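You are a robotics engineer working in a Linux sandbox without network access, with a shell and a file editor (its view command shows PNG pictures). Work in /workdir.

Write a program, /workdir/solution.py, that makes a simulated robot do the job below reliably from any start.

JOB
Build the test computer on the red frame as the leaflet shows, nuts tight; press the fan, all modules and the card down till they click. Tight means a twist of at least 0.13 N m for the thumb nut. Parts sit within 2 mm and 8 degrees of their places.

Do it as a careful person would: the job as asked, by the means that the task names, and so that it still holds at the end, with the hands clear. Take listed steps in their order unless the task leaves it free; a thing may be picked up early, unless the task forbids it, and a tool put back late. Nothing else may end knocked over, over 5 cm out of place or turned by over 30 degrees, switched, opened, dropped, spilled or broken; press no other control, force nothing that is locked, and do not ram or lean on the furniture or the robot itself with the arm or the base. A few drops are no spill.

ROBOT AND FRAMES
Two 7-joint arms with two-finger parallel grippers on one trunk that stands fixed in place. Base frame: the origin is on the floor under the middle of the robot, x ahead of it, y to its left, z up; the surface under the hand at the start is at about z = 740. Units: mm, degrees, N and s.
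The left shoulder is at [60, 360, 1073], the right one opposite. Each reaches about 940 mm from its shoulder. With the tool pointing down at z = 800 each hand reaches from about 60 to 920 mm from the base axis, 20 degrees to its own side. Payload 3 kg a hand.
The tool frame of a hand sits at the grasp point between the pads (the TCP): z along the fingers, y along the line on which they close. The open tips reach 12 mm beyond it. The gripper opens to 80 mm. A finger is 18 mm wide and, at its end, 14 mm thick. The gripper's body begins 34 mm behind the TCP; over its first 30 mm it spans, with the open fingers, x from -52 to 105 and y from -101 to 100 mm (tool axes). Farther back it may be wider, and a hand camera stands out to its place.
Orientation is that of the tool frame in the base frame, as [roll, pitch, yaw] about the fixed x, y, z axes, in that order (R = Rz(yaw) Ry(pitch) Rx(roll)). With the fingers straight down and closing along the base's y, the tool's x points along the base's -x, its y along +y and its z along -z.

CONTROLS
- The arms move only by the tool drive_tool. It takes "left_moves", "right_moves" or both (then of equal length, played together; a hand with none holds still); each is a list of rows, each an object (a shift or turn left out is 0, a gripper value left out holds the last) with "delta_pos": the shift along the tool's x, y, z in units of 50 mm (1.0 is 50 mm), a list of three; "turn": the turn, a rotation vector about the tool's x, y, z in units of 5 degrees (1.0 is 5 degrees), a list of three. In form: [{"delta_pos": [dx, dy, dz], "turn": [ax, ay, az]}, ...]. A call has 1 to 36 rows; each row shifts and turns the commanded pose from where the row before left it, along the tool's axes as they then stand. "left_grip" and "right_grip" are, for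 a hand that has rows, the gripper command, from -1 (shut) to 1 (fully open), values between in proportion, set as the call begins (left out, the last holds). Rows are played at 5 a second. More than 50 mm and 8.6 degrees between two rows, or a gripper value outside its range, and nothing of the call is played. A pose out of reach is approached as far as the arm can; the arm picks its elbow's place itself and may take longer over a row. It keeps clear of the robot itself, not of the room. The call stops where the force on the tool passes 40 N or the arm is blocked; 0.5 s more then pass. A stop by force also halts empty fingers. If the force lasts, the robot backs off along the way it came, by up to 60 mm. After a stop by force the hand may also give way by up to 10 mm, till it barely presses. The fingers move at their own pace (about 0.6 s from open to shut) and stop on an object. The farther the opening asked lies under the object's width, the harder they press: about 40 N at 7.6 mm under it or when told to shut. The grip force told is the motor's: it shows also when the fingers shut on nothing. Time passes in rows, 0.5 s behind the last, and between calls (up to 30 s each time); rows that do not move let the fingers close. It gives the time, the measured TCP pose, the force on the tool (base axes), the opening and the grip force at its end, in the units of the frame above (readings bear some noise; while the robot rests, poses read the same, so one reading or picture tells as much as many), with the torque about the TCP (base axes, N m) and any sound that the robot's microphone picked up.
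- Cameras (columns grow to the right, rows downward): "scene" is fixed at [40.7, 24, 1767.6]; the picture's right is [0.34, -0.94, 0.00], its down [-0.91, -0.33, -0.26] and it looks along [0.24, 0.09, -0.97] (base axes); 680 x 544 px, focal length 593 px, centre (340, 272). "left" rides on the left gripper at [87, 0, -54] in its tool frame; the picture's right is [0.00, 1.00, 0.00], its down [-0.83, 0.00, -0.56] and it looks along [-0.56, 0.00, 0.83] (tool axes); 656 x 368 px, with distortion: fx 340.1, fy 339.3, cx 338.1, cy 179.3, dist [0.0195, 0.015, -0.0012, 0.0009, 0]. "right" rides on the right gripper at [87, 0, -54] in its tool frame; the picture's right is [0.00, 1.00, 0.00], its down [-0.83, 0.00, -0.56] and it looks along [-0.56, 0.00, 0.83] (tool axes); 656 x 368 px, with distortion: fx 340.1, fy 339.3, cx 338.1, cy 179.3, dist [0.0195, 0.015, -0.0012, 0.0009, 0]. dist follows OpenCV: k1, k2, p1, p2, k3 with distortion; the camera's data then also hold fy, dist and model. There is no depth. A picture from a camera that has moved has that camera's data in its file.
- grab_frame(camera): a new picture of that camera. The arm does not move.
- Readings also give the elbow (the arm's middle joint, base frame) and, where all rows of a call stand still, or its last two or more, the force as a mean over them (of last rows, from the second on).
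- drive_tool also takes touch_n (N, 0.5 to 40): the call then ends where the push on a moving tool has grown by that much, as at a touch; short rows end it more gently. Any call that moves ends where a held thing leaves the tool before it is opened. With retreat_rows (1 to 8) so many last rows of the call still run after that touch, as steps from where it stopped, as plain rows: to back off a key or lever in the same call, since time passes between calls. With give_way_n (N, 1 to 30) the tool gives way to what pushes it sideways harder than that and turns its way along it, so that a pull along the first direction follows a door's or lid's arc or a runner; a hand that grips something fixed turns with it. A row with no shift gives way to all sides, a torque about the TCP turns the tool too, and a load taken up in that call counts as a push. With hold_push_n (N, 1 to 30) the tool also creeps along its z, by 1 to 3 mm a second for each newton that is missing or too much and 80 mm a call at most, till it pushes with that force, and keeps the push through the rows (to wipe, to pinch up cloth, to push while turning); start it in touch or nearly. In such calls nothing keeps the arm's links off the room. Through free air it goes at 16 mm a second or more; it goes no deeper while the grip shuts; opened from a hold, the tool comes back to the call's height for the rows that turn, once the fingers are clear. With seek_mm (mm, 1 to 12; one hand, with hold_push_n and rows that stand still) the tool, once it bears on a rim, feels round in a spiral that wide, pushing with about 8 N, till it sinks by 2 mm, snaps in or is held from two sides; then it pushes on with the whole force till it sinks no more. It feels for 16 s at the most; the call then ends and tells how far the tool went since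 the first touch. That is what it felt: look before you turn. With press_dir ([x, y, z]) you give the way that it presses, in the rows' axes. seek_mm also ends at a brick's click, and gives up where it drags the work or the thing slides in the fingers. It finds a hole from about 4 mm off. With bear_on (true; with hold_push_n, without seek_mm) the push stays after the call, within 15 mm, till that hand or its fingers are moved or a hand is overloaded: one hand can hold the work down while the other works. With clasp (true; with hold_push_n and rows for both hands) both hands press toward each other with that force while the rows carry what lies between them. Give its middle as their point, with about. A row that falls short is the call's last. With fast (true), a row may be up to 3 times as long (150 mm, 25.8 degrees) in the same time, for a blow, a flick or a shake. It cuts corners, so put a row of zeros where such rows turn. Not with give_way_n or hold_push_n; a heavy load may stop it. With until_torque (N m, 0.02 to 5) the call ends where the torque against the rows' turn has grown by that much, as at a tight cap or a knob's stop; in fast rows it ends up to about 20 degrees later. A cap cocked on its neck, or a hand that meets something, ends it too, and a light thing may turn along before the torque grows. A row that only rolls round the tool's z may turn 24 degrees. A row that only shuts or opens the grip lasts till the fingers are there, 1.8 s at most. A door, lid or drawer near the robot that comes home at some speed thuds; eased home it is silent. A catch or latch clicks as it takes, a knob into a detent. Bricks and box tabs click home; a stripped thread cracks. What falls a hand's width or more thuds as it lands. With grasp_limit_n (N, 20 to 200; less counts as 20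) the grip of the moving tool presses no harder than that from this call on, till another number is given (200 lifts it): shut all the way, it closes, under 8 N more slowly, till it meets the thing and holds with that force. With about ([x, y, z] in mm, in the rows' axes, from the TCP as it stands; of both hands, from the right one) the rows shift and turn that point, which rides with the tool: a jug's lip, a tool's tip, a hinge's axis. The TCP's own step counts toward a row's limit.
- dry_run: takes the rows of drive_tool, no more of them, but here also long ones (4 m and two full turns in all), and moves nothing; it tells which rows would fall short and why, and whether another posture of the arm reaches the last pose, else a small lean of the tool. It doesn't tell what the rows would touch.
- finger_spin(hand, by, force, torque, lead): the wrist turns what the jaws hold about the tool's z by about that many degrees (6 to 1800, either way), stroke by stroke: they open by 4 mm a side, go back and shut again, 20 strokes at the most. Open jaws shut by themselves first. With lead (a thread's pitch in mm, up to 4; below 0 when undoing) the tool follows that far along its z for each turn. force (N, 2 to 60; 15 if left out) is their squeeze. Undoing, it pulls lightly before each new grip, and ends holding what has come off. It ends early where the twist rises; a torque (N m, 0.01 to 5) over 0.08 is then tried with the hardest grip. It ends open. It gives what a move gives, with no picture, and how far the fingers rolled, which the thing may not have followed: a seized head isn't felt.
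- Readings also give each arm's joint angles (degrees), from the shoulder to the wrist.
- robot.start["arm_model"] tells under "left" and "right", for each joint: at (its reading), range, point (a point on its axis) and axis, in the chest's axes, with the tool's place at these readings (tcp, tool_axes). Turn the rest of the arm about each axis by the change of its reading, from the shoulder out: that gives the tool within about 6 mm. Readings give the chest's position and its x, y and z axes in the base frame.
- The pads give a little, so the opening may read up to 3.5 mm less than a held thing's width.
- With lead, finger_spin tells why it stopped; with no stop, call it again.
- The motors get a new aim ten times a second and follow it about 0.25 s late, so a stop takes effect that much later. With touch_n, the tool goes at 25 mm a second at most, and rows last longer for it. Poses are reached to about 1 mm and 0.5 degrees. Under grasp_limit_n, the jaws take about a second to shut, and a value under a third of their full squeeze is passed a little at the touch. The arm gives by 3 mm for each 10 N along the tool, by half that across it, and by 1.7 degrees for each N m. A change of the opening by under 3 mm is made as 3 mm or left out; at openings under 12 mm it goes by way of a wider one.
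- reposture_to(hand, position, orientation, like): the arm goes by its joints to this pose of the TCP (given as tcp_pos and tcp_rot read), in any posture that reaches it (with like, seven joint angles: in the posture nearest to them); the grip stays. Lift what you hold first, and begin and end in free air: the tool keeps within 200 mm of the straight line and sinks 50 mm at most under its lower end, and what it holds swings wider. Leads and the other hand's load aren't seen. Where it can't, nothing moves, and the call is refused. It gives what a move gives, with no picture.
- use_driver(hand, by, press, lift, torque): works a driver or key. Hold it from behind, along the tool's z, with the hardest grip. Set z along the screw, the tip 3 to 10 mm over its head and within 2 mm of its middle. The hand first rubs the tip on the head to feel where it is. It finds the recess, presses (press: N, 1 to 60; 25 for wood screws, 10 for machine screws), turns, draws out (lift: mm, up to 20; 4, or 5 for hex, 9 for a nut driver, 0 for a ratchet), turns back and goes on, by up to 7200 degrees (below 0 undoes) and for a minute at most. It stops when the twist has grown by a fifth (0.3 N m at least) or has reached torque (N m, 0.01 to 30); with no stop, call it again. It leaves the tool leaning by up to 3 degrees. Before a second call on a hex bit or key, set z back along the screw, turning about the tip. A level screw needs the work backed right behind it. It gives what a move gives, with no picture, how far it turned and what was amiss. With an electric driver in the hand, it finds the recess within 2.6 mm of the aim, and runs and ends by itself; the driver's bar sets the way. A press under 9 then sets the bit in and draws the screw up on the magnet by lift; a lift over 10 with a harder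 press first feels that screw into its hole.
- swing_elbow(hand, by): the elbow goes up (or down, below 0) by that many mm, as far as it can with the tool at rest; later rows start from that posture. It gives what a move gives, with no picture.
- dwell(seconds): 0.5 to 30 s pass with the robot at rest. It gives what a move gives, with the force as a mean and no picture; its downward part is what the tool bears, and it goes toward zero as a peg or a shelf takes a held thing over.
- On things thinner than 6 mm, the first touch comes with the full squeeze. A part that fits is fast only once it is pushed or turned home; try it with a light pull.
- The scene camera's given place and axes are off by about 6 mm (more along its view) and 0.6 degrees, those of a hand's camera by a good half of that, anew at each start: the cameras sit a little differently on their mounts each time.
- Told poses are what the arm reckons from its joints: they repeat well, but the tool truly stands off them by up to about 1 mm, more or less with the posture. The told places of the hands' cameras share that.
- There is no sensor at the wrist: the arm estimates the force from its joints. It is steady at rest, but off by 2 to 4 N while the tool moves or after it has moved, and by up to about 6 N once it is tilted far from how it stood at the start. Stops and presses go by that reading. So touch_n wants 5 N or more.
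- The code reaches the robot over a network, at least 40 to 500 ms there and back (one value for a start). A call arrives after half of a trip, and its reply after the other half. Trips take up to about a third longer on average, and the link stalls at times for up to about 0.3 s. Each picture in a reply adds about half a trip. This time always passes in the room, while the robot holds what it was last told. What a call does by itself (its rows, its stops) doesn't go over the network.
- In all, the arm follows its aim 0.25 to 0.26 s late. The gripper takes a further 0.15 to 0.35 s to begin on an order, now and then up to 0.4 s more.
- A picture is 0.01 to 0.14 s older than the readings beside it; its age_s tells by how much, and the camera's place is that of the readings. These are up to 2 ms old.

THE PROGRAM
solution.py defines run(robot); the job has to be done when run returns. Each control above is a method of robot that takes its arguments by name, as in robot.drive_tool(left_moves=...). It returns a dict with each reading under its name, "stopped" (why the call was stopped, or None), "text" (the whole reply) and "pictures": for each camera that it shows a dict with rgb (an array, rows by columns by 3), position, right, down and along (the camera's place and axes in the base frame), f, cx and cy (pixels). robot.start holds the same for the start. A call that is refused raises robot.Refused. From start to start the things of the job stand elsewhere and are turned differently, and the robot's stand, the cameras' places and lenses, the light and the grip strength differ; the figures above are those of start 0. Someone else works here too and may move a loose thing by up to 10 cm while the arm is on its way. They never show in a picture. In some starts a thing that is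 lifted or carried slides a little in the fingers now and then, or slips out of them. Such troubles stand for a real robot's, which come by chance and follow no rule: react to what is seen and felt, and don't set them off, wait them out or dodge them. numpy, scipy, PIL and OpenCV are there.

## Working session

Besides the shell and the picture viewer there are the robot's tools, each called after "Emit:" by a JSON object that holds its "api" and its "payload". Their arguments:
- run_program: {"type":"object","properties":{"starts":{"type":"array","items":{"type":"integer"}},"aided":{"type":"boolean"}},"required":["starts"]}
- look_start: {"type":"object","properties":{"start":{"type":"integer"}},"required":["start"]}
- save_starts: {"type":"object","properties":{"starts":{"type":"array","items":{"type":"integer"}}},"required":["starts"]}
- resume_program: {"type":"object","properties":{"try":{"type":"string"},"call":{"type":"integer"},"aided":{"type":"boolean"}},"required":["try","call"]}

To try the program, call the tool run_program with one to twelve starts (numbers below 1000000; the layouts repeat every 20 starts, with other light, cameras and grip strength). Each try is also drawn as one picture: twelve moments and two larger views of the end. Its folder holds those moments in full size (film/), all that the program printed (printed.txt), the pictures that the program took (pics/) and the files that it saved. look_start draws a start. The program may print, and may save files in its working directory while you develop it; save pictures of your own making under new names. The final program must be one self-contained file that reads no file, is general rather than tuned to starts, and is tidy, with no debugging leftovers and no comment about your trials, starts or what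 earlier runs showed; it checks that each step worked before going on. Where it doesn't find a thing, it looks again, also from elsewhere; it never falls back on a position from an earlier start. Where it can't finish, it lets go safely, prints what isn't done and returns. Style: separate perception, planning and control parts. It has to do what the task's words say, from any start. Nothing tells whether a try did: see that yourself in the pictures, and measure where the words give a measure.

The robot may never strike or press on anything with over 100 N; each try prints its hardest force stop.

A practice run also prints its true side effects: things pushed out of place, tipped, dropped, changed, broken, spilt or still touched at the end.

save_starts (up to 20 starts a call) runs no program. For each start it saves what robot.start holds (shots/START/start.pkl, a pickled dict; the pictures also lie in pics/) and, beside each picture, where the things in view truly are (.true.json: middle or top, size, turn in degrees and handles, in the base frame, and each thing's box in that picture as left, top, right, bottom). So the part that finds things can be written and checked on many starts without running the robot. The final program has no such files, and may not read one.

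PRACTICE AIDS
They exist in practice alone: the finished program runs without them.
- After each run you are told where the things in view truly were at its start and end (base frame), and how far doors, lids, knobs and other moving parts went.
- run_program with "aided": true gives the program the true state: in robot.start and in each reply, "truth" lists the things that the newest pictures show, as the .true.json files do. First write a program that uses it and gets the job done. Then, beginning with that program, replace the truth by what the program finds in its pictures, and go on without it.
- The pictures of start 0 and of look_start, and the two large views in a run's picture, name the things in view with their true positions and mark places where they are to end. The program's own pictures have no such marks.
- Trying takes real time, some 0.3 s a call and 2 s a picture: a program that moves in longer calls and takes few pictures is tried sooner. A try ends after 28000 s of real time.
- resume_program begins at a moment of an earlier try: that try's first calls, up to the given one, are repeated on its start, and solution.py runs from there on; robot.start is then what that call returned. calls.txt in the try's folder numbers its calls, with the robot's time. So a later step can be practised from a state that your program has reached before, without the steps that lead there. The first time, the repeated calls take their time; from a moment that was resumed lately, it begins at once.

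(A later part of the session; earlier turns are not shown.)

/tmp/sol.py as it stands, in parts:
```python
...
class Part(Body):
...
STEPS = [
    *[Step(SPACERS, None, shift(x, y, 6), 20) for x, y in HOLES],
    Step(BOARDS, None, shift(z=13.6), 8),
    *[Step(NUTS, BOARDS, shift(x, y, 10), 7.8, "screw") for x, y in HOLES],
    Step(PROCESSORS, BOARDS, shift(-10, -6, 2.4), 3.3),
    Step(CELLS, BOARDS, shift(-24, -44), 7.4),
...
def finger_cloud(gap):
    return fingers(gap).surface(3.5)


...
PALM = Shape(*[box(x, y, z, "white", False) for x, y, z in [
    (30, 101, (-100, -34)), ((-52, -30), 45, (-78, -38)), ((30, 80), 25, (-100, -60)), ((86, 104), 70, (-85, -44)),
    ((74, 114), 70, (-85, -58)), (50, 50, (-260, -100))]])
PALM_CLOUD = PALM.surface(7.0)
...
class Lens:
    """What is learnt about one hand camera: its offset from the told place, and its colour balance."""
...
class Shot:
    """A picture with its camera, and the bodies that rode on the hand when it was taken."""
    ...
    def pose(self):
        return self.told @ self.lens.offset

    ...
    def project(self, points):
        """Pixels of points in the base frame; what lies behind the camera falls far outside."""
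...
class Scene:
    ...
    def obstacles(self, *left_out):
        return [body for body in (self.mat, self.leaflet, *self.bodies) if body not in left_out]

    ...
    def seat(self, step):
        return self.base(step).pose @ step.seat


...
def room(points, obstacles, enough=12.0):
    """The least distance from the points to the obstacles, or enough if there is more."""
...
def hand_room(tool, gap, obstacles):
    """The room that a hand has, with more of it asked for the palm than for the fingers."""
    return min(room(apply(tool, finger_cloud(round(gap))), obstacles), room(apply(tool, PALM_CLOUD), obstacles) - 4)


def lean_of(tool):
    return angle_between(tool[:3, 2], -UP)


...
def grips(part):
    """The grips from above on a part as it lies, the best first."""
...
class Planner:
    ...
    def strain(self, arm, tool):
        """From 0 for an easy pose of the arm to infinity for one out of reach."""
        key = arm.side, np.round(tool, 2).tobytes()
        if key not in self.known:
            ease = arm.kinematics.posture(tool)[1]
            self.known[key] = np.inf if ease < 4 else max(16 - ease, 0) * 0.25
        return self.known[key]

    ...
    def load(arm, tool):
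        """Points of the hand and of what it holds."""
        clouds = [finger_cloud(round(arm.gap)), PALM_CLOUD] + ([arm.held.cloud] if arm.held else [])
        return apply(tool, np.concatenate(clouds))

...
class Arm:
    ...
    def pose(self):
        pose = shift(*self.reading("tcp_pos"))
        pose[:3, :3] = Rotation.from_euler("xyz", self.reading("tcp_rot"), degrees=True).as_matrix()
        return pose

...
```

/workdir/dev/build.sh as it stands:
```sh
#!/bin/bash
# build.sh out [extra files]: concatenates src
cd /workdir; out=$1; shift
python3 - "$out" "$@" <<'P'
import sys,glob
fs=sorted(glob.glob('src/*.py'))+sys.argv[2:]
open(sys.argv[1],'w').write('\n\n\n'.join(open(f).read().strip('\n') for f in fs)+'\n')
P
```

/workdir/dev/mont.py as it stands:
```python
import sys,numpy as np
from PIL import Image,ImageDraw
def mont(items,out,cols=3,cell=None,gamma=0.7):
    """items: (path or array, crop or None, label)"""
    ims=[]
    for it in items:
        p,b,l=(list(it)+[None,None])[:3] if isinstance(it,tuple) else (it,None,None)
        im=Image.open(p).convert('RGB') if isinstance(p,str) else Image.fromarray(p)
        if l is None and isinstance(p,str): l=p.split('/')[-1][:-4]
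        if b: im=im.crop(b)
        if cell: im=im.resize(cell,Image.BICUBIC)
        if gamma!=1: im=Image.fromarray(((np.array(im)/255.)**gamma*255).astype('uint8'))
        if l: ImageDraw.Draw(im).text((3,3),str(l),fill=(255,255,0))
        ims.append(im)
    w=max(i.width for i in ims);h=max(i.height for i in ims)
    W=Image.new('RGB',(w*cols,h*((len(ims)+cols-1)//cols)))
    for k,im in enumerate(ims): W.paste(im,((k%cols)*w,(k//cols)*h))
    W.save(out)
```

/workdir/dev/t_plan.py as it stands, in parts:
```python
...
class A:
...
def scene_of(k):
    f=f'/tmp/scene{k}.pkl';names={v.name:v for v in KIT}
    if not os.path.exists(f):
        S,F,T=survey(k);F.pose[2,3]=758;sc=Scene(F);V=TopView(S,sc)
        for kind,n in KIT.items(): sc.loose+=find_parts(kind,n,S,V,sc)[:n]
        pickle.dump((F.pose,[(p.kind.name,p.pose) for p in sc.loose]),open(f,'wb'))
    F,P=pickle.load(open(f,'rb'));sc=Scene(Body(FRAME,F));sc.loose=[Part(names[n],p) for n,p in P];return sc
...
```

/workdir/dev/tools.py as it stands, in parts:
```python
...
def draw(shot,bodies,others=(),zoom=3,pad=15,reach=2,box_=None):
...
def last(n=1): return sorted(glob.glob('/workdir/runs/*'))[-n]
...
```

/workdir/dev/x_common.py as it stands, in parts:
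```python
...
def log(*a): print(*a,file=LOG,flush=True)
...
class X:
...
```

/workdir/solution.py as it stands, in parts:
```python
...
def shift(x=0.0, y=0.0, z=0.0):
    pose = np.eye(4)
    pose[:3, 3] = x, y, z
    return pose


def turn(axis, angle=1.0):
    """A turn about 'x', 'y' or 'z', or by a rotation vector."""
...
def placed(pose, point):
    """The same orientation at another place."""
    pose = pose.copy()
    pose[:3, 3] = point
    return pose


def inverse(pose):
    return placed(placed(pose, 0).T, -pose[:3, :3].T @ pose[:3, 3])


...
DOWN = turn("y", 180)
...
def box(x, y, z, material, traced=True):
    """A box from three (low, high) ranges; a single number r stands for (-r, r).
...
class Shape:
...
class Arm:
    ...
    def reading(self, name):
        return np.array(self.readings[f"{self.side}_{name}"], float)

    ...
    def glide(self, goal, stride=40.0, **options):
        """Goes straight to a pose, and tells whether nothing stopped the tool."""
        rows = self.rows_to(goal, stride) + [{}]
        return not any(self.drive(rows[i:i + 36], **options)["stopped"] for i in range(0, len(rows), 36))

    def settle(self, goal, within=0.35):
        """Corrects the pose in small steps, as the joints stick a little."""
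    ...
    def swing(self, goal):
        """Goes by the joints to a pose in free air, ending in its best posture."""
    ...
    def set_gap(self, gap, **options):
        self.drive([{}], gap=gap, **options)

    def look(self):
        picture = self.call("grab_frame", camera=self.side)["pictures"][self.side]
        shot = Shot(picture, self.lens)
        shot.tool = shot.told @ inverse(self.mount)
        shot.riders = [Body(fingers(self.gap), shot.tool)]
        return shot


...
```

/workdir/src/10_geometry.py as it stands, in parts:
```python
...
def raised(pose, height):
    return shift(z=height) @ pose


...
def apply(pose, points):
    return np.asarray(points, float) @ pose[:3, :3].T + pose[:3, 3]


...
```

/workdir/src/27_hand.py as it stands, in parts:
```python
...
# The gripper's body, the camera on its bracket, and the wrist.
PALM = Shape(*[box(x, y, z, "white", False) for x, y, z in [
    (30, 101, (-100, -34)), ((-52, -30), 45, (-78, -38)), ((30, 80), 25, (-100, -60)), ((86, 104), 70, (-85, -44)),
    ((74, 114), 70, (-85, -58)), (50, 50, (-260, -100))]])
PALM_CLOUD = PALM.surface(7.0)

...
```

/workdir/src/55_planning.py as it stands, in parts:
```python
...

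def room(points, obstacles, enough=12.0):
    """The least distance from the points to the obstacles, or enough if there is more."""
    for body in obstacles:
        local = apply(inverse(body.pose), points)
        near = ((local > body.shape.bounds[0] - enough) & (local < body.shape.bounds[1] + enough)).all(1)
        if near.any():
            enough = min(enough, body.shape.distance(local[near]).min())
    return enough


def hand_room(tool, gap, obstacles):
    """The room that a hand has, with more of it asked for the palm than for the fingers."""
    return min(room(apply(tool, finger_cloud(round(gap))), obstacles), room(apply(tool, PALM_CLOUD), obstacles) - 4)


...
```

```bash
cd /workdir && cat > /tmp/p1.py <<'E'
from t_plan import *
k=int(sys.argv[1]);sc=scene_of(k);st=pickle.load(open(f'/workdir/shots/{k}/start.pkl','rb'));arms=[A(s,st) for s in ('left','right')];pl=Planner(sc,arms)
def who(tool,gap,obs):
    r=[]
    for b in obs:
        f=room(apply(tool,finger_cloud(round(gap))),[b]);p=room(apply(tool,PALM_CLOUD),[b])
        if f<3 or p<7: r.append((getattr(getattr(b,'kind',None),'name','fix'),round(f,1),round(p,1)))
    return r
for step in STEPS:
    ps=[p for p in sc.loose if p.kind is step.kind]
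    if step.kind.name in sys.argv[2:]:
        p=ps[0];a=arms[1];print(step.kind.name,p.pose[:3,3])
        for g in grips(p)[:int(os.environ.get('N',14))]:
            t=p.pose@g.pose;print(' pinch',g.pinch.pose[:3,3],'lean %.0f'%lean_of(t),'cost %.1f'%g.cost,'strain',pl.strain(a,t),'self %.1f'%hand_room(t,g.openings[1],[p]),who(t,g.openings[1],sc.obstacles(p)),end=' | ')
            s=sc.seat(step)@g.pose;print(pl.strain(a,s),who(s,g.release,sc.obstacles(p)))
    if ps: sc.loose.remove(ps[0])
    sc.built.append(Part(step.kind,sc.seat(step)))
E
dev/py /tmp/p1.py 6 "memory module"; N=60 dev/py /tmp/p1.py 0 "clock cell" | tail -40
```

```text
memory module [ 561.04 -226.02  748.03]
 pinch [ 0.  0. 28.] lean 0 cost 0.0 strain 0.0 self 3.7 [('drive', 12.0, np.float64(1.2))] | 0.4633452213693001 [('fan', np.float64(1.0), 12.0)]
 pinch [ 0.  0. 28.] lean 0 cost 0.0 strain 0.0 self 3.7 [('drive', 12.0, np.float64(1.2))] | 0.0 [('fan', np.float64(1.0), 12.0)]
 pinch [ 0.  0. 28.] lean 7 cost 0.1 strain 0.0 self 3.7 [('drive', 12.0, np.float64(-0.3))] | 0.01841868531768176 [('fan', np.float64(-0.4), 12.0)]
 pinch [ 0.  0. 28.] lean 7 cost 0.1 strain 0.0 self 3.7 [('drive', 12.0, np.float64(-0.3))] | 0.0 [('fan', np.float64(-0.4), 12.0)]
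 pinch [ 0.  0. 28.] lean 8 cost 0.1 strain 0.0 self 3.7 [('drive', 12.0, np.float64(-0.4))] | 0.8118774998454485 [('fan', np.float64(-0.4), 12.0)]
 pinch [ 0.  0. 28.] lean 8 cost 0.1 strain 0.0 self 3.7 [('drive', 12.0, np.float64(-0.4))] | 0.0 [('fan', np.float64(-0.4), 12.0)]
 pinch [ 0.  0. 28.] lean 15 cost 0.4 strain 0.0 self 3.7 [('drive', 12.0, np.float64(-0.3))] | 0.0 [('fan', np.float64(-1.4), 12.0)]
 pinch [ 0.  0. 28.] lean 15 cost 0.4 strain 0.0 self 3.7 [('drive', 12.0, np.float64(-0.3))] | 0.0 [('fan', np.float64(-1.4), 12.0)]
 pinch [ 0.  0. 28.] lean 15 cost 0.4 strain 0.0 self 3.7 [('drive', 12.0, np.float64(-0.4))] | 1.0140128282479646 [('fan', np.float64(-2.3), 12.0)]
 pinch [ 0.  0. 28.] lean 15 cost 0.4 strain 0.0 self 3.7 [('drive', 12.0, np.float64(-0.4))] | 0.0 [('fan', np.float64(-2.3), 12.0)]
 pinch [ 0.  0. 28.] lean 0 cost 0.6 strain 0.0 self 3.7 [('drive', 12.0, np.float64(2.7))] | 0.4677537805717602 [('fan', np.float64(1.0), 12.0)]
 pinch [ 0.  0. 28.] lean 0 cost 0.6 strain 0.0 self 3.7 [('drive', 12.0, np.float64(2.7))] | 0.0 [('fan', np.float64(1.0), 12.0)]
 pinch [ 0.  0. 28.] lean 7 cost 0.7 strain 0.0 self 3.7 [('drive', 12.0, np.float64(-0.3))] | 0.02229706006070664 [('fan', np.float64(1.0), 12.0)]
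 pinch [ 0.  0. 28.] lean 7 cost 0.7 strain 0.0 self 3.7 [('drive', 12.0, np.float64(-0.3))] | 0.0 [('fan', np.float64(1.0), 12.0)]
memory module [ 560.84 -180.19  748.22]
 pinch [ 0.  0. 28.] lean 0 cost 0.0 strain 0.0 self 3.7 [('drive', 12.0, np.float64(1.8))] | 0.43697988022143974 [('memory module', np.float64(-2.8), 12.0)]
 pinch [ 0.  0. 28.] lean 0 cost 0.0 strain 0.0 self 3.7 [('drive', 12.0, np.float64(1.8))] | 0.0 [('memory module', np.float64(-2.8), 12.0)]
 pinch [ 0.  0. 28.] lean 7 cost 0.1 strain 0.0 self 3.7 [('drive', 12.0, np.float64(-2.2))] | 0.005358772141851098 [('memory module', np.float64(-2.8), 12.0)]
 pinch [ 0.  0. 28.] lean 7 cost 0.1 strain 0.0 self 3.7 [('drive', 12.0, np.float64(-2.2))] | 0.0 [('memory module', np.float64(-2.8), 12.0)]
 pinch [ 0.  0. 28.] lean 8 cost 0.1 strain 0.0 self 3.7 [('drive', 12.0, np.float64(-2.1))] | 0.7844801240469068 [('memory module', np.float64(-2.8), 12.0)]
 pinch [ 0.  0. 28.] lean 8 cost 0.1 strain 0.0 self 3.7 [('drive', 12.0, np.float64(-2.1))] | 0.0 [('memory module', np.float64(-2.8), 12.0)]
 pinch [ 0.  0. 28.] lean 15 cost 0.4 strain 0.0 self 3.7 [('drive', 12.0, np.float64(-2.2))] | 0.0 [('memory module', np.float64(-2.8), 12.0)]
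 pinch [ 0.  0. 28.] lean 15 cost 0.4 strain 0.0 self 3.7 [('drive', 12.0, np.float64(-2.2))] | 0.0 [('memory module', np.float64(-2.8), 12.0)]
 pinch [ 0.  0. 28.] lean 15 cost 0.4 strain 0.0 self 3.7 [('drive', 12.0, np.float64(-2.2))] | 1.061495095244399 [('memory module', np.float64(-2.8), 12.0)]
 pinch [ 0.  0. 28.] lean 15 cost 0.4 strain 0.0 self 3.7 [('drive', 12.0, np.float64(-2.2))] | 0.0 [('memory module', np.float64(-2.8), 12.0)]
 pinch [ 0.  0. 28.] lean 0 cost 0.6 strain 0.0 self 3.7 [('drive', 12.0, np.float64(3.3))] | 0.44085745942182086 [('memory module', np.float64(-2.8), 12.0)]
 pinch [ 0.  0. 28.] lean 0 cost 0.6 strain 0.0 self 3.7 [('drive', 12.0, np.float64(3.3))] | 0.0 [('memory module', np.float64(-2.8), 12.0)]
 pinch [ 0.  0. 28.] lean 7 cost 0.7 strain 0.0 self 3.7 [('drive', 12.0, np.float64(-1.0))] | 0.008767135852910002 [('memory module', np.float64(-2.8), 12.0)]
 pinch [ 0.  0. 28.] lean 7 cost 0.7 strain 0.0 self 3.7 [('drive', 12.0, np.float64(-1.0))] | 0.0 [('memory module', np.float64(-2.8), 12.0)]
 pinch [ 0.   0.  16.5] lean 15 cost 0.9 strain 0.0 self 4.9 [('fix', np.float64(1.8), 12.0), ('drive', np.float64(6.8), np.float64(-2.6))] | 0.36809325462623654 []
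 pinch [ 0.   0.  16.5] lean 15 cost 0.9 strain 0.0 self 4.9 [('fix', np.float64(1.8), 12.0), ('drive', np.float64(6.8), np.float64(-1.9))] | 0.0 []
 pinch [ 0.   0.  16.5] lean 15 cost 1.0 strain 0.0 self 4.9 [('fix', np.float64(1.6), 12.0), ('drive', np.float64(6.8), np.float64(-1.3))] | 0.0 []
 pinch [ 0.   0.  16.5] lean 15 cost 1.0 strain 0.0 self 4.9 [('fix', np.float64(1.6), 12.0), ('drive', np.float64(6.8), np.float64(-1.3))] | 0.0 []
 pinch [ 0.   0.  16.5] lean 22 cost 1.4 strain 0.0 self 4.9 [('fix', np.float64(1.1), 12.0), ('drive', np.float64(6.9), np.float64(-2.8))] | 0.0 []
 pinch [ 0.   0.  16.5] lean 22 cost 1.4 strain 0.0 self 4.9 [('fix', np.float64(1.1), 12.0), ('drive', np.float64(6.9), np.float64(-2.1))] | 0.0 []
 pinch [ 0.   0.  16.5] lean 30 cost 1.4 strain 0.0 self 4.9 [('fix', np.float64(0.8), 12.0), ('drive', np.float64(7.0), np.float64(-3.0)), ('memory module', 12.0, np.float64(5.2))] | 0.0 [('board', np.float64(2.5), 12.0), ('processor', np.float64(2.3), 12.0)]
 pinch [ 0.   0.  16.5] lean 30 cost 1.4 strain 0.0 self 4.9 [('fix', np.float64(0.8), np.float64(3.7)), ('drive', np.float64(7.0), np.float64(-2.2)), ('memory module', 12.0, np.float64(5.2))] | 0.0 [('board', np.float64(2.5), np.float64(6.6)), ('thumb nut', 12.0, np.float64(-1.1)), ('processor', np.float64(2.3), 12.0)]
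 pinch [ 0.   0.  16.5] lean 23 cost 1.4 strain 0.5186574022536248 self 4.9 [('fix', np.float64(0.8), 12.0), ('drive', np.float64(7.0), np.float64(-1.1)), ('power module', 12.0, np.float64(5.9))] | 0.0 []
 pinch [ 0.   0.  16.5] lean 23 cost 1.4 strain 0.5207694347775407 self 4.9 [('fix', np.float64(0.8), 12.0), ('drive', np.float64(7.0), np.float64(-1.1))] | 0.0 []
 pinch [ 0.   0.  16.5] lean 30 cost 1.5 strain inf self 4.9 [('fix', np.float64(0.6), np.float64(4.4)), ('drive', np.float64(8.4), np.float64(-1.0)), ('power module', 12.0, np.float64(-3.5))] | 0.0 [('board', np.float64(2.5), np.float64(9.9))]
 pinch [ 0.   0.  16.5] lean 30 cost 1.5 strain inf self 4.9 [('fix', np.float64(0.6), 12.0), ('drive', np.float64(8.4), np.float64(-1.0))] | 0.0 [('board', np.float64(2.5), np.float64(5.6))]
 pinch [ 0.   0.  16.5] lean 15 cost 1.5 strain 0.0 self 4.9 [('drive', np.float64(6.7), np.float64(-2.6))] | 0.37193313059971 []
 pinch [ 0.   0.  16.5] lean 15 cost 1.5 strain 0.0 self 4.9 [('drive', np.float64(6.7), np.float64(-1.9))] | 0.0 []
 pinch [ 0.   0.  16.5] lean 15 cost 1.6 strain 0.0 self 4.9 [('drive', np.float64(6.8), np.float64(-1.2))] | 0.0 []
 pinch [ 0.   0.  16.5] lean 15 cost 1.6 strain 0.0 self 4.9 [('drive', np.float64(6.8), np.float64(-1.2))] | 0.0 []
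 pinch [ 0.   0.  16.5] lean 22 cost 2.0 strain 0.0 self 4.9 [('fix', np.float64(2.3), 12.0), ('drive', np.float64(6.9), np.float64(-2.8))] | 0.0 []
 pinch [ 0.   0.  16.5] lean 22 cost 2.0 strain 0.0 self 4.9 [('fix', np.float64(2.3), 12.0), ('drive', np.float64(6.9), np.float64(-2.0))] | 0.0 []
 pinch [ 0.   0.  16.5] lean 30 cost 2.0 strain 0.0 self 4.9 [('fix', np.float64(0.8), 12.0), ('drive', np.float64(7.0), np.float64(-3.0)), ('memory module', 12.0, np.float64(6.7))] | 0.0 []
 pinch [ 0.   0.  16.5] lean 30 cost 2.0 strain 0.0 self 4.9 [('fix', np.float64(0.8), np.float64(4.5)), ('drive', np.float64(7.0), np.float64(-2.2)), ('memory module', 12.0, np.float64(6.7))] | 0.0 [('thumb nut', 12.0, np.float64(-1.0))]
 pinch [ 0.   0.  16.5] lean 23 cost 2.0 strain 0.46612466967857014 self 4.9 [('fix', np.float64(2.1), 12.0), ('drive', np.float64(7.0), np.float64(-1.0)), ('power module', 12.0, np.float64(6.8))] | 0.0 []
 pinch [ 0.   0.  16.5] lean 23 cost 2.0 strain 0.468227737108208 self 4.9 [('fix', np.float64(2.1), 12.0), ('drive', np.float64(7.0), np.float64(-1.0))] | 0.0 []
 pinch [ 0.   0.  16.5] lean 30 cost 2.1 strain inf self 4.9 [('fix', np.float64(0.6), np.float64(4.7)), ('drive', np.float64(8.4), np.float64(-1.0)), ('power module', 12.0, np.float64(-2.0))] | 0.0 []
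 pinch [ 0.   0.  16.5] lean 30 cost 2.1 strain inf self 4.9 [('fix', np.float64(0.6), 12.0), ('drive', np.float64(8.4), np.float64(-1.0))] | 0.0 [('board', np.float64(3.4), np.float64(7.0))]
 pinch [ 0.   0.  16.5] lean 37 cost 2.2 strain 0.0 self 4.9 [('fix', np.float64(0.8), np.float64(6.9)), ('drive', np.float64(7.1), np.float64(-3.2)), ('memory module', 12.0, np.float64(-1.1))] | 0.0 [('board', np.float64(2.2), np.float64(11.3)), ('processor', np.float64(2.0), 12.0)]
 pinch [ 0.   0.  16.5] lean 37 cost 2.2 strain 0.0 self 4.9 [('fix', np.float64(8.1), np.float64(-3.8)), ('fix', np.float64(0.8), np.float64(-2.3)), ('drive', np.float64(7.1), np.float64(-2.4)), ('memory module', 12.0, np.float64(-1.1))] | 0.0 [('fix', 12.0, np.float64(0.5)), ('spacer', 12.0, np.float64(1.5)), ('board', np.float64(2.2), np.float64(-2.1)), ('thumb nut', 12.0, np.float64(-4.2)), ('processor', np.float64(2.0), 12.0)]
 pinch [ 0.   0.  16.5] lean 38 cost 2.3 strain inf self 4.9 [('fix', np.float64(8.0), np.float64(-2.9)), ('fix', np.float64(0.6), np.float64(-2.6)), ('drive', np.float64(10.8), np.float64(2.4)), ('card', np.float64(5.9), np.float64(2.8)), ('power module', 12.0, np.float64(-4.2))] | 0.0 [('board', np.float64(2.2), np.float64(3.6))]
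 pinch [ 0.   0.  16.5] lean 38 cost 2.3 strain inf self 4.9 [('fix', np.float64(0.6), np.float64(10.1)), ('drive', np.float64(10.8), np.float64(2.4)), ('fan', 12.0, np.float64(1.6))] | 0.0 [('board', np.float64(2.2), np.float64(0.0))]
 pinch [ 0.   0.  16.5] lean 30 cost 2.6 strain 0.0 self 4.9 [('fix', np.float64(1.5), 12.0), ('drive', np.float64(7.0), np.float64(-3.0))] | 0.0 []
 pinch [ 0.   0.  16.5] lean 30 cost 2.6 strain 0.0 self 4.9 [('fix', np.float64(1.5), np.float64(5.6)), ('drive', np.float64(7.0), np.float64(-2.2))] | 0.0 [('thumb nut', 12.0, np.float64(0.5))]
 pinch [ 0.   0.  16.5] lean 30 cost 2.7 strain inf self 4.9 [('fix', np.float64(1.4), np.float64(5.5)), ('drive', np.float64(8.4), np.float64(0.2)), ('power module', 12.0, np.float64(-0.7))] | 0.0 []
 pinch [ 0.   0.  16.5] lean 30 cost 2.7 strain inf self 4.9 [('fix', np.float64(1.4), 12.0), ('drive', np.float64(8.4), np.float64(0.2))] | 0.0 []
 pinch [ 0.   0.  16.5] lean 37 cost 2.8 strain 0.0 self 4.9 [('fix', np.float64(0.8), np.float64(8.4)), ('drive', np.float64(7.1), np.float64(-3.2)), ('memory module', 12.0, np.float64(0.4))] | 0.0 [('board', np.float64(2.9), 12.0), ('processor', np.float64(2.8), 12.0)]
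 pinch [ 0.   0.  16.5] lean 37 cost 2.8 strain 0.0 self 4.9 [('fix', np.float64(9.6), np.float64(-3.4)), ('fix', np.float64(0.8), np.float64(-2.3)), ('drive', np.float64(7.1), np.float64(-2.4)), ('memory module', 12.0, np.float64(0.4))] | 0.0 [('fix', 12.0, np.float64(0.7)), ('spacer', 12.0, np.float64(1.9)), ('board', np.float64(2.9), np.float64(-2.1)), ('thumb nut', 12.0, np.float64(-2.7)), ('processor', np.float64(2.8), 12.0)]
 pinch [ 0.   0.  16.5] lean 38 cost 2.9 strain inf self 4.9 [('fix', np.float64(9.5), np.float64(-3.6)), ('fix', np.float64(0.7), np.float64(-2.6)), ('drive', np.float64(10.8), np.float64(2.4)), ('card', np.float64(6.8), np.float64(4.1)), ('power module', 12.0, np.float64(-3.7))] | 0.0 [('board', np.float64(2.9), np.float64(5.1))]
 pinch [ 0.   0.  16.5] lean 38 cost 2.9 strain inf self 4.9 [('fix', np.float64(0.7), np.float64(10.9)), ('drive', np.float64(10.8), np.float64(2.4)), ('fan', 12.0, np.float64(2.9))] | 0.0 [('board', np.float64(2.9), np.float64(1.5))]
 pinch [ 0.   0.  16.5] lean 45 cost 3.2 strain 0.0 self 4.9 [('fix', np.float64(0.8), np.float64(-2.2)), ('drive', np.float64(7.2), np.float64(-3.4)), ('memory module', 12.0, np.float64(-1.8))] | 0.27655624036636794 [('board', np.float64(2.2), np.float64(2.2)), ('processor', np.float64(2.0), 12.0)]
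 pinch [ 0.   0.  16.5] lean 45 cost 3.2 strain 0.0 self 4.9 [('fix', np.float64(7.6), np.float64(-11.6)), ('fix', np.float64(0.8), np.float64(-3.2)), ('drive', np.float64(7.2), np.float64(-2.7)), ('memory module', 12.0, np.float64(-1.8))] | 0.2722077813075261 [('fix', 12.0, np.float64(3.3)), ('fix', 12.0, np.float64(-2.1)), ('spacer', 12.0, np.float64(-1.8)), ('board', np.float64(2.2), np.float64(0.8)), ('thumb nut', 12.0, np.float64(-4.2)), ('processor', np.float64(2.0), 12.0)]
 pinch [ 0.   0.  16.5] lean 30 cost 3.2 strain 0.0 self 4.9 [('fix', np.float64(2.9), 12.0), ('drive', np.float64(7.0), np.float64(-2.9))] | 0.0 []
 pinch [ 0.   0.  16.5] lean 30 cost 3.2 strain 0.0 self 4.9 [('fix', np.float64(2.9), np.float64(6.8)), ('drive', np.float64(7.0), np.float64(-2.2))] | 0.0 [('thumb nut', 12.0, np.float64(2.0))]
```

```bash
cd /workdir && cat > /tmp/x5.py <<'E'
def run(robot):
    x=X(robot);L,Q=x.L,x.Q;H=shift(526,28,758)@turn('z',-90)
    L.swing(placed(DOWN,(350,600,1020)))
    C=apply(H,(353,-10,0))
    def pose(th,s,over,flip=0):
        T=turn('y',-th)@DOWN;T=placed(T,C)@shift(s,0,-(22-over))
        return T@turn('z',flip)
    first=True
    for flip,cases in ((0,[(0,0),(0,8),(0,14),(0,18),(0,22),(0,28),(0,36),(15,4),(15,8),(20,0),(20,4),(20,8),(25,0),(25,4)]),(180,[(0,18),(0,24),(0,30),(20,0),(20,6),(25,0),(30,0)])):
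        first=True
        for th,s in cases:
            T=pose(th,s,7,flip)
            if first: Q.glide(raised(Q.pose,60)) if flip else None;Q.swing(raised(T,100));Q.set_gap(16);first=False
            Q.glide(raised(T,22));Q.settle(raised(T,22))
            ok=Q.glide(T,stride=1.5,touch_n=6)
            corner=apply(inverse(Q.pose),apply(H,(313.5,-10,60)))
            log(flip,th,s,ok,'above %.1f'%(Q.pose[2,3]-T[2,3]),'corner in tool',corner,Q.reading('force'))
            Q.glide(raised(Q.pose,24))
    Q.glide(raised(Q.pose,60));Q.swing(placed(DOWN,(450,-150,1000)));Q.set_gap(80)
    for eye,yaw in (((450,60,880),90),):
        T=turn('z',-90)@turn('y',-60)@DOWN;Cm=T@L.mount;T=placed(T,np.array((450,-150,1030.))-Cm[:3,2]*270-Cm[:3,3])
        L.swing(T);h=L.look();pickle.dump((x.R['pictures']['left'],Q.pose),open('hand.pkl','wb'))
E
dev/build.sh solution.py dev/x_common.py /tmp/x5.py; python3 -c "
import pickle,json;print([ (t['name'],t['centre']) for t in json.load(open('/workdir/shots/6/pics/000_scene.true.json'))] if 0 else open('/workdir/shots/6/pics/000_scene.true.json').read()[:300])"
```

```text
{"time_s": 0.0, "things": [{"name": "nylon spacer", "centre": [422.0, 153.0, 754.0], "size": [12.0, 12.0, 12.0], "yaw": 45.0, "tilt": 0, "foot_top_z": [748.0, 760.0], "box": [339, 364, 348, 377]}, {"name": "nylon spacer", "centre": [450.0, 383.0, 746.0], "size": [12.0, 12.0, 12.0], "yaw": -5.0, "til
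```

Emit:
{"api": "run_program", "payload": {"starts": [6], "aided": true}}

```text
start 6: the program ran to its end; ended at 204 s after 125 calls; force stops 0; side effects: none; picture: runs/018_start6/film.png
truly, at the start (base frame, mm): nylon spacer middle [422.0, 153.0, 754.0], turned 45.0 degrees; nylon spacer middle [450.0, 383.0, 746.0], turned -5.0 degrees; nylon spacer middle [322.0, 216.0, 746.0], turned -70.0 degrees; nylon spacer middle [401.0, -111.0, 754.0], turned 40.0 degrees; blue main board middle [549.0, 252.0, 770.0], turned -90.0 degrees; processor middle [391.0, 310.0, 757.0], turned -85.0 degrees; alloy heat sink middle [355.0, 85.0, 763.0], turned 25.0 degrees; test drive middle [566.0, -282.0, 783.0], turned -90.0 degrees; clock cell middle [516.0, -325.0, 758.0], turned 0.0 degrees; thumb nut middle [322.0, -294.0, 749.0], turned -103.0 degrees; thumb nut middle [323.0, -48.0, 747.0], turned -51.0 degrees; thumb nut middle [381.0, 168.0, 755.0], turned 143.0 degrees; thumb nut middle [352.0, -135.0, 755.0], turned -147.0 degrees; cooler fan middle [637.0, -345.0, 757.0], turned -5.0 degrees; green memory module middle [561.0, -180.0, 764.0], turned 0.0 degrees; green memory module middle [561.0, -226.0, 764.0], turned 0.0 degrees
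truly, at the end (base frame, mm): nylon spacer middle [422.0, 153.0, 754.0], turned 45.0 degrees; nylon spacer middle [450.0, 383.0, 746.0], turned -5.0 degrees; nylon spacer middle [322.0, 216.0, 746.0], turned -70.0 degrees; nylon spacer middle [401.0, -111.0, 754.0], turned 40.0 degrees; blue main board middle [549.0, 252.0, 770.0], turned -90.0 degrees; processor middle [391.0, 310.0, 757.0], turned -85.0 degrees; alloy heat sink middle [355.0, 85.0, 763.0], turned 25.0 degrees; test drive middle [566.0, -282.0, 783.0], turned -90.0 degrees; clock cell middle [516.0, -325.0, 758.0], turned 0.0 degrees; thumb nut middle [322.0, -294.0, 749.0], turned -103.0 degrees; thumb nut middle [323.0, -48.0, 747.0], turned -51.0 degrees; thumb nut middle [381.0, 168.0, 755.0], turned 143.0 degrees; thumb nut middle [352.0, -135.0, 755.0], turned -147.0 degrees; cooler fan middle [637.0, -345.0, 757.0], turned -5.0 degrees; green memory module middle [561.0, -180.0, 764.0], turned 0.0 degrees; green memory module middle [561.0, -226.0, 764.0], turned 0.0 degrees
```

```bash
cd /workdir && cat runs/018_start6/log.txt; cat > /tmp/v.py <<'E'
from tools import *
p,T=pickle.load(open('/workdir/runs/018_start6/hand.pkl','rb'));s=Shot(p,Lens())
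im=draw(s,[],zoom=2)
for lo,hi in zip(PALM.low,PALM.high):
    C=np.array(list(itertools.product(*zip(lo,hi))));q=(s.project(apply(T,C))*2).astype(int)
    for i in range(8):
        for b in (1,2,4):
            if not i&b: cv2.line(im,tuple(map(int,q[i])),tuple(map(int,q[i|b])),(255,0,0),1)
cv2.imwrite('/tmp/m1.png',im[...,::-1])
E
dev/py /tmp/v.py
```

```text
0 0 0 False above 10.9 corner in tool [  0.34  39.66 -34.03] [0.1 0.6 2.4]
0 0 8 False above 10.8 corner in tool [ -7.36  38.56 -34.12] [ 1.  -0.5  1.5]
0 0 14 False above 10.9 corner in tool [-13.96  39.3  -34.08] [ 0.9 -1.5  0.5]
0 0 18 True above 1.2 corner in tool [-17.68  39.7  -43.77] [0.4 0.  3.4]
0 0 22 False above 1.3 corner in tool [-21.7  39.5 -43.7] [ 1.9 -1.1  0.2]
0 0 28 True above 1.1 corner in tool [-28.    39.72 -43.97] [-1.   1.1  4.6]
0 0 36 False above 1.3 corner in tool [-35.6  39.7 -43.7] [0.8 0.5 1. ]
0 15 4 True above -0.1 corner in tool [-19.75  39.39 -42.84] [ 0.2 -1.4  3.3]
0 15 8 True above 0.7 corner in tool [-23.83  39.54 -42.17] [0.8 1.  0.5]
0 20 0 True above -0.4 corner in tool [-20.27  39.43 -41.67] [-0.1 -0.5  0.2]
0 20 4 True above -0.6 corner in tool [-24.55  38.94 -42.08] [-0.4  1.5  0.2]
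0 20 8 True above 0.6 corner in tool [-28.08  39.41 -40.97] [0.5 0.1 4.2]
0 25 0 True above -0.4 corner in tool [-25.36  39.08 -39.52] [1.4 0.6 0.2]
0 25 4 True above -1.4 corner in tool [-29.6   39.44 -40.69] [ 0.7 -1.3  0.8]
180 0 18 True above 1.4 corner in tool [ 18.38 -39.01 -43.87] [-0.2  0.   1. ]
180 0 24 False above 1.3 corner in tool [ 24.04 -39.84 -43.49] [ 1.6 -1.   1.5]
180 0 30 False above 1.3 corner in tool [ 29.92 -39.67 -43.96] [-0.6 -2.   1.1]
180 20 0 True above -0.4 corner in tool [ 20.   -39.58 -41.92] [ 0.  -0.5  0.8]
180 20 6 True above 0.6 corner in tool [ 25.76 -39.44 -41.28] [-0.1 -0.2  0.4]
180 25 0 True above 0.7 corner in tool [ 25.82 -39.04 -38.44] [ 0.5 -0.2  0.8]
180 30 0 True above 9.0 corner in tool [ 22.94 -38.22 -31.12] [ 1. -1.  0.]
```

View /tmp/m1.png

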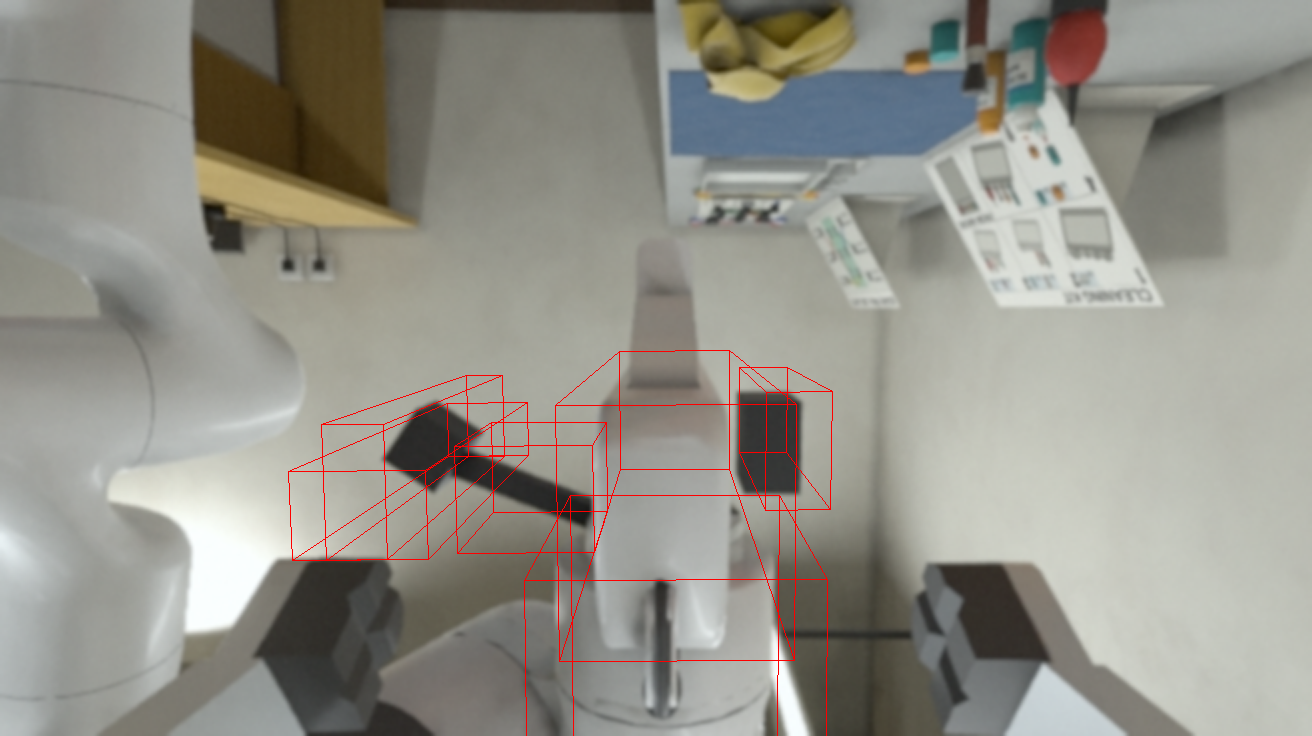

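```bash
cd /workdir && cat > /tmp/x5.py <<'E'
def run(robot):
    x=X(robot);L,Q=x.L,x.Q;out=[]
    Q.swing(placed(turn('z',-90)@DOWN,(450,-150,1000)))
    T=turn('z',-90)@turn('y',-75)@DOWN;Cm=T@L.mount;T=placed(T,np.array((450,-100,1050.))-Cm[:3,2]*270-Cm[:3,3])
    L.swing(T);h=L.look();out.append((x.R['pictures']['left'],Q.pose))
    Q.swing(placed(turn('z',90)@DOWN,(450,-100,1000)));h=L.look();out.append((x.R['pictures']['left'],Q.pose))
    pickle.dump(out,open('hand.pkl','wb'))
E
dev/build.sh solution.py dev/x_common.py /tmp/x5.py
python3 - <<'E'
import re
p='/workdir/src/27_hand.py';s=open(p).read()
a=s.index('PALM = Shape');b=s.index('PALM_CLOUD')
s=s[:a]+'''PALM = Shape(*[box(x, y, z, "white", False) for x, y, z in [
    (17, 101, (-44, -34)), (30, 101, (-100, -44)), ((-52, -30), 28, (-78, -38)), ((30, 80), 20, (-100, -60)),
    ((86, 104), 70, (-85, -44)), ((74, 114), 70, (-85, -58)), (50, 50, (-260, -100))]])
'''+s[b:]
open(p,'w').write(s)
E
```

```text
(no output)
```

Emit:
{"api": "run_program", "payload": {"starts": [6], "aided": true}}

```text
start 6: the program ran to its end; ended at 13 s after 5 calls; force stops 0; side effects: none; picture: runs/019_start6/film.png
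truly, at the start (base frame, mm): nylon spacer middle [422.0, 153.0, 754.0], turned 45.0 degrees; nylon spacer middle [450.0, 383.0, 746.0], turned -5.0 degrees; nylon spacer middle [322.0, 216.0, 746.0], turned -70.0 degrees; nylon spacer middle [401.0, -111.0, 754.0], turned 40.0 degrees; blue main board middle [549.0, 252.0, 770.0], turned -90.0 degrees; processor middle [391.0, 310.0, 757.0], turned -85.0 degrees; alloy heat sink middle [355.0, 85.0, 763.0], turned 25.0 degrees; test drive middle [566.0, -282.0, 783.0], turned -90.0 degrees; clock cell middle [516.0, -325.0, 758.0], turned 0.0 degrees; thumb nut middle [322.0, -294.0, 749.0], turned -103.0 degrees; thumb nut middle [323.0, -48.0, 747.0], turned -51.0 degrees; thumb nut middle [381.0, 168.0, 755.0], turned 143.0 degrees; thumb nut middle [352.0, -135.0, 755.0], turned -147.0 degrees; cooler fan middle [637.0, -345.0, 757.0], turned -5.0 degrees; green memory module middle [561.0, -180.0, 764.0], turned 0.0 degrees; green memory module middle [561.0, -226.0, 764.0], turned 0.0 degrees
truly, at the end (base frame, mm): nylon spacer middle [422.0, 153.0, 754.0], turned 45.0 degrees; nylon spacer middle [450.0, 383.0, 746.0], turned -5.0 degrees; nylon spacer middle [322.0, 216.0, 746.0], turned -70.0 degrees; nylon spacer middle [401.0, -111.0, 754.0], turned 40.0 degrees; blue main board middle [549.0, 252.0, 770.0], turned -90.0 degrees; processor middle [391.0, 310.0, 757.0], turned -85.0 degrees; alloy heat sink middle [355.0, 85.0, 763.0], turned 25.0 degrees; test drive middle [566.0, -282.0, 783.0], turned -90.0 degrees; clock cell middle [516.0, -325.0, 758.0], turned 0.0 degrees; thumb nut middle [322.0, -294.0, 749.0], turned -103.0 degrees; thumb nut middle [323.0, -48.0, 747.0], turned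 -51.0 degrees; thumb nut middle [381.0, 168.0, 755.0], turned 143.0 degrees; thumb nut middle [352.0, -135.0, 755.0], turned -147.0 degrees; cooler fan middle [637.0, -345.0, 757.0], turned -5.0 degrees; green memory module middle [561.0, -180.0, 764.0], turned 0.0 degrees; green memory module middle [561.0, -226.0, 764.0], turned 0.0 degrees
```

```bash
cd /workdir && cat > /tmp/v.py <<'E'
from tools import *
ims=[]
for p,T in pickle.load(open(last()+'/hand.pkl','rb')):
  s=Shot(p,Lens());im=draw(s,[],zoom=1.4)
  for lo,hi in zip(PALM.low,PALM.high):
    C=np.array(list(itertools.product(*zip(lo,hi))));q=(s.project(apply(T,C))*1.4).astype(int)
    for i in range(8):
        for b in (1,2,4):
            if not i&b: cv2.line(im,tuple(map(int,q[i])),tuple(map(int,q[i|b])),(255,0,0),1)
  ims.append(im[:,130:-130])
cv2.imwrite('/tmp/m1.png',np.hstack(ims)[...,::-1])
E
dev/py /tmp/v.py
```

```text
(no output)
```

View /tmp/m1.png

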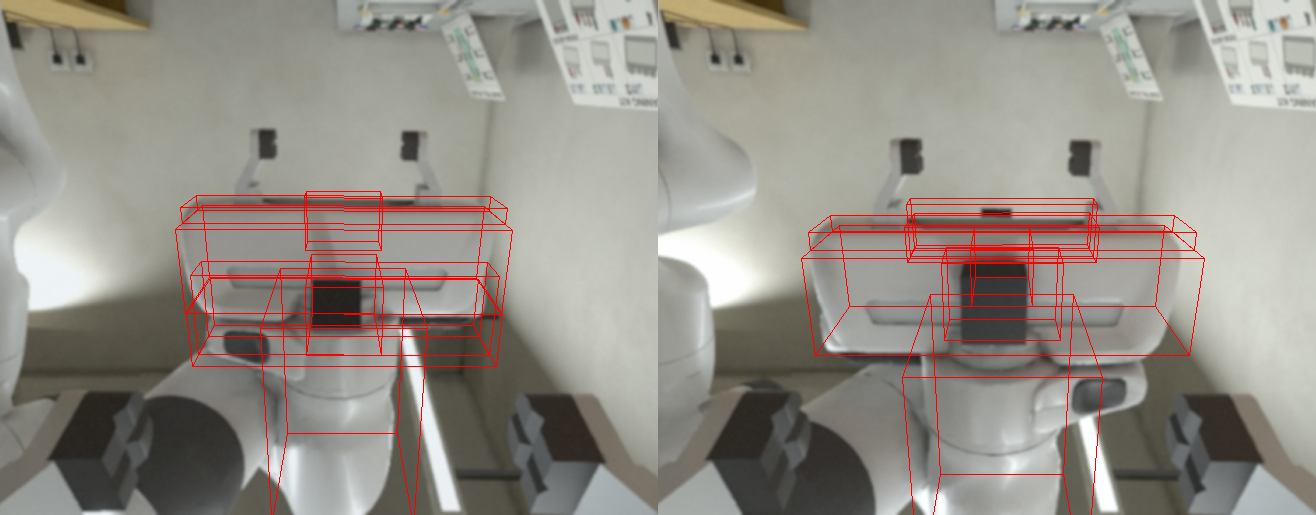

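```bash
cd /workdir && python3 - <<'E'
p='/workdir/src/27_hand.py';s=open(p).read()
a=s.index('PALM = Shape');b=s.index('PALM_CLOUD')
s=s[:a]+'''PALM = Shape(*[box(x, y, z, "white", False) for x, y, z in [
    (17, 101, (-44, -34)), (30, 101, (-100, -44)), ((-52, -30), 20, (-78, -38)), ((30, 80), 14, (-100, -60)),
    ((86, 104), 16, (-85, -44)), ((74, 114), 16, (-85, -58)), (50, 50, (-260, -100)), ((-72, 0), (-78, 0), (-165, -115))]])
'''+s[b:]
open(p,'w').write(s)
p='/workdir/src/55_planning.py';s=open(p).read()
s=s.replace('room(apply(tool, PALM_CLOUD), obstacles) - 4)','room(apply(tool, PALM_CLOUD), obstacles) / 2)')
open(p,'w').write(s)
E
sed -i 's/def room(points, obstacles, enough=12.0)/def room(points, obstacles, enough=16.0)/' src/55_planning.py
time dev/py dev/t_plan.py 0 3 6 7 9 16
```

```text
0 40s R4^14 R0 R8^17(8s)>t0>R0 R0 boa:L0 R8^22>t0>R0 L0 R1 L0 pro:L6^16 cel:L2^30 sin:R0 fan:L0^14 mod:L3 mod:L6 dri:L0 car:L11^14H x14 mod:L0
3 29s R0 R0 R0 L0 boa:L0 R1 R0 L0 R0 pro:R2 cel:L2^30 sin:R0 fan:L0 mod:L3 mod:L6 dri:L0 car:L11^15H x14 mod:L0
6 28s R0 L0 L0 L0 boa:L0 R0 L0 R8^45 R3^45 pro:R2 cel:L2^30 sin:R0 fan:R1^15 mod:L3 mod:L6 dri:R0 car:R11H x28 mod:L0
7 37s R0 L0 L1(6s) L0 boa:L0 R25^29(6s)>t105>FAIL L0 FAIL L1 pro:R2 cel:L2^30 sin:R0 fan:L1 mod:L2 mod:L6 dri:L0 car:L11H x28 mod:L0
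9 22s L0 L0 L0 FAIL boa:- L0 R3^45 R0 L0 pro:L2 cel:L2^29 sin:L0 fan:L1^13 mod:L2 mod:L7 dri:R0 car:R11^16H x14 mod:L0
16 28s R4(5s) L0 L1(5s) R0 boa:L0 R0 L3^45 R2^39 R0 pro:R3 cel:L2^29 sin:R0 fan:L1 mod:L2 mod:L5 dri:L0 car:L0 mod:L0
real	1m45.673s
user	3m3.501s
sys	0m0.854s
```

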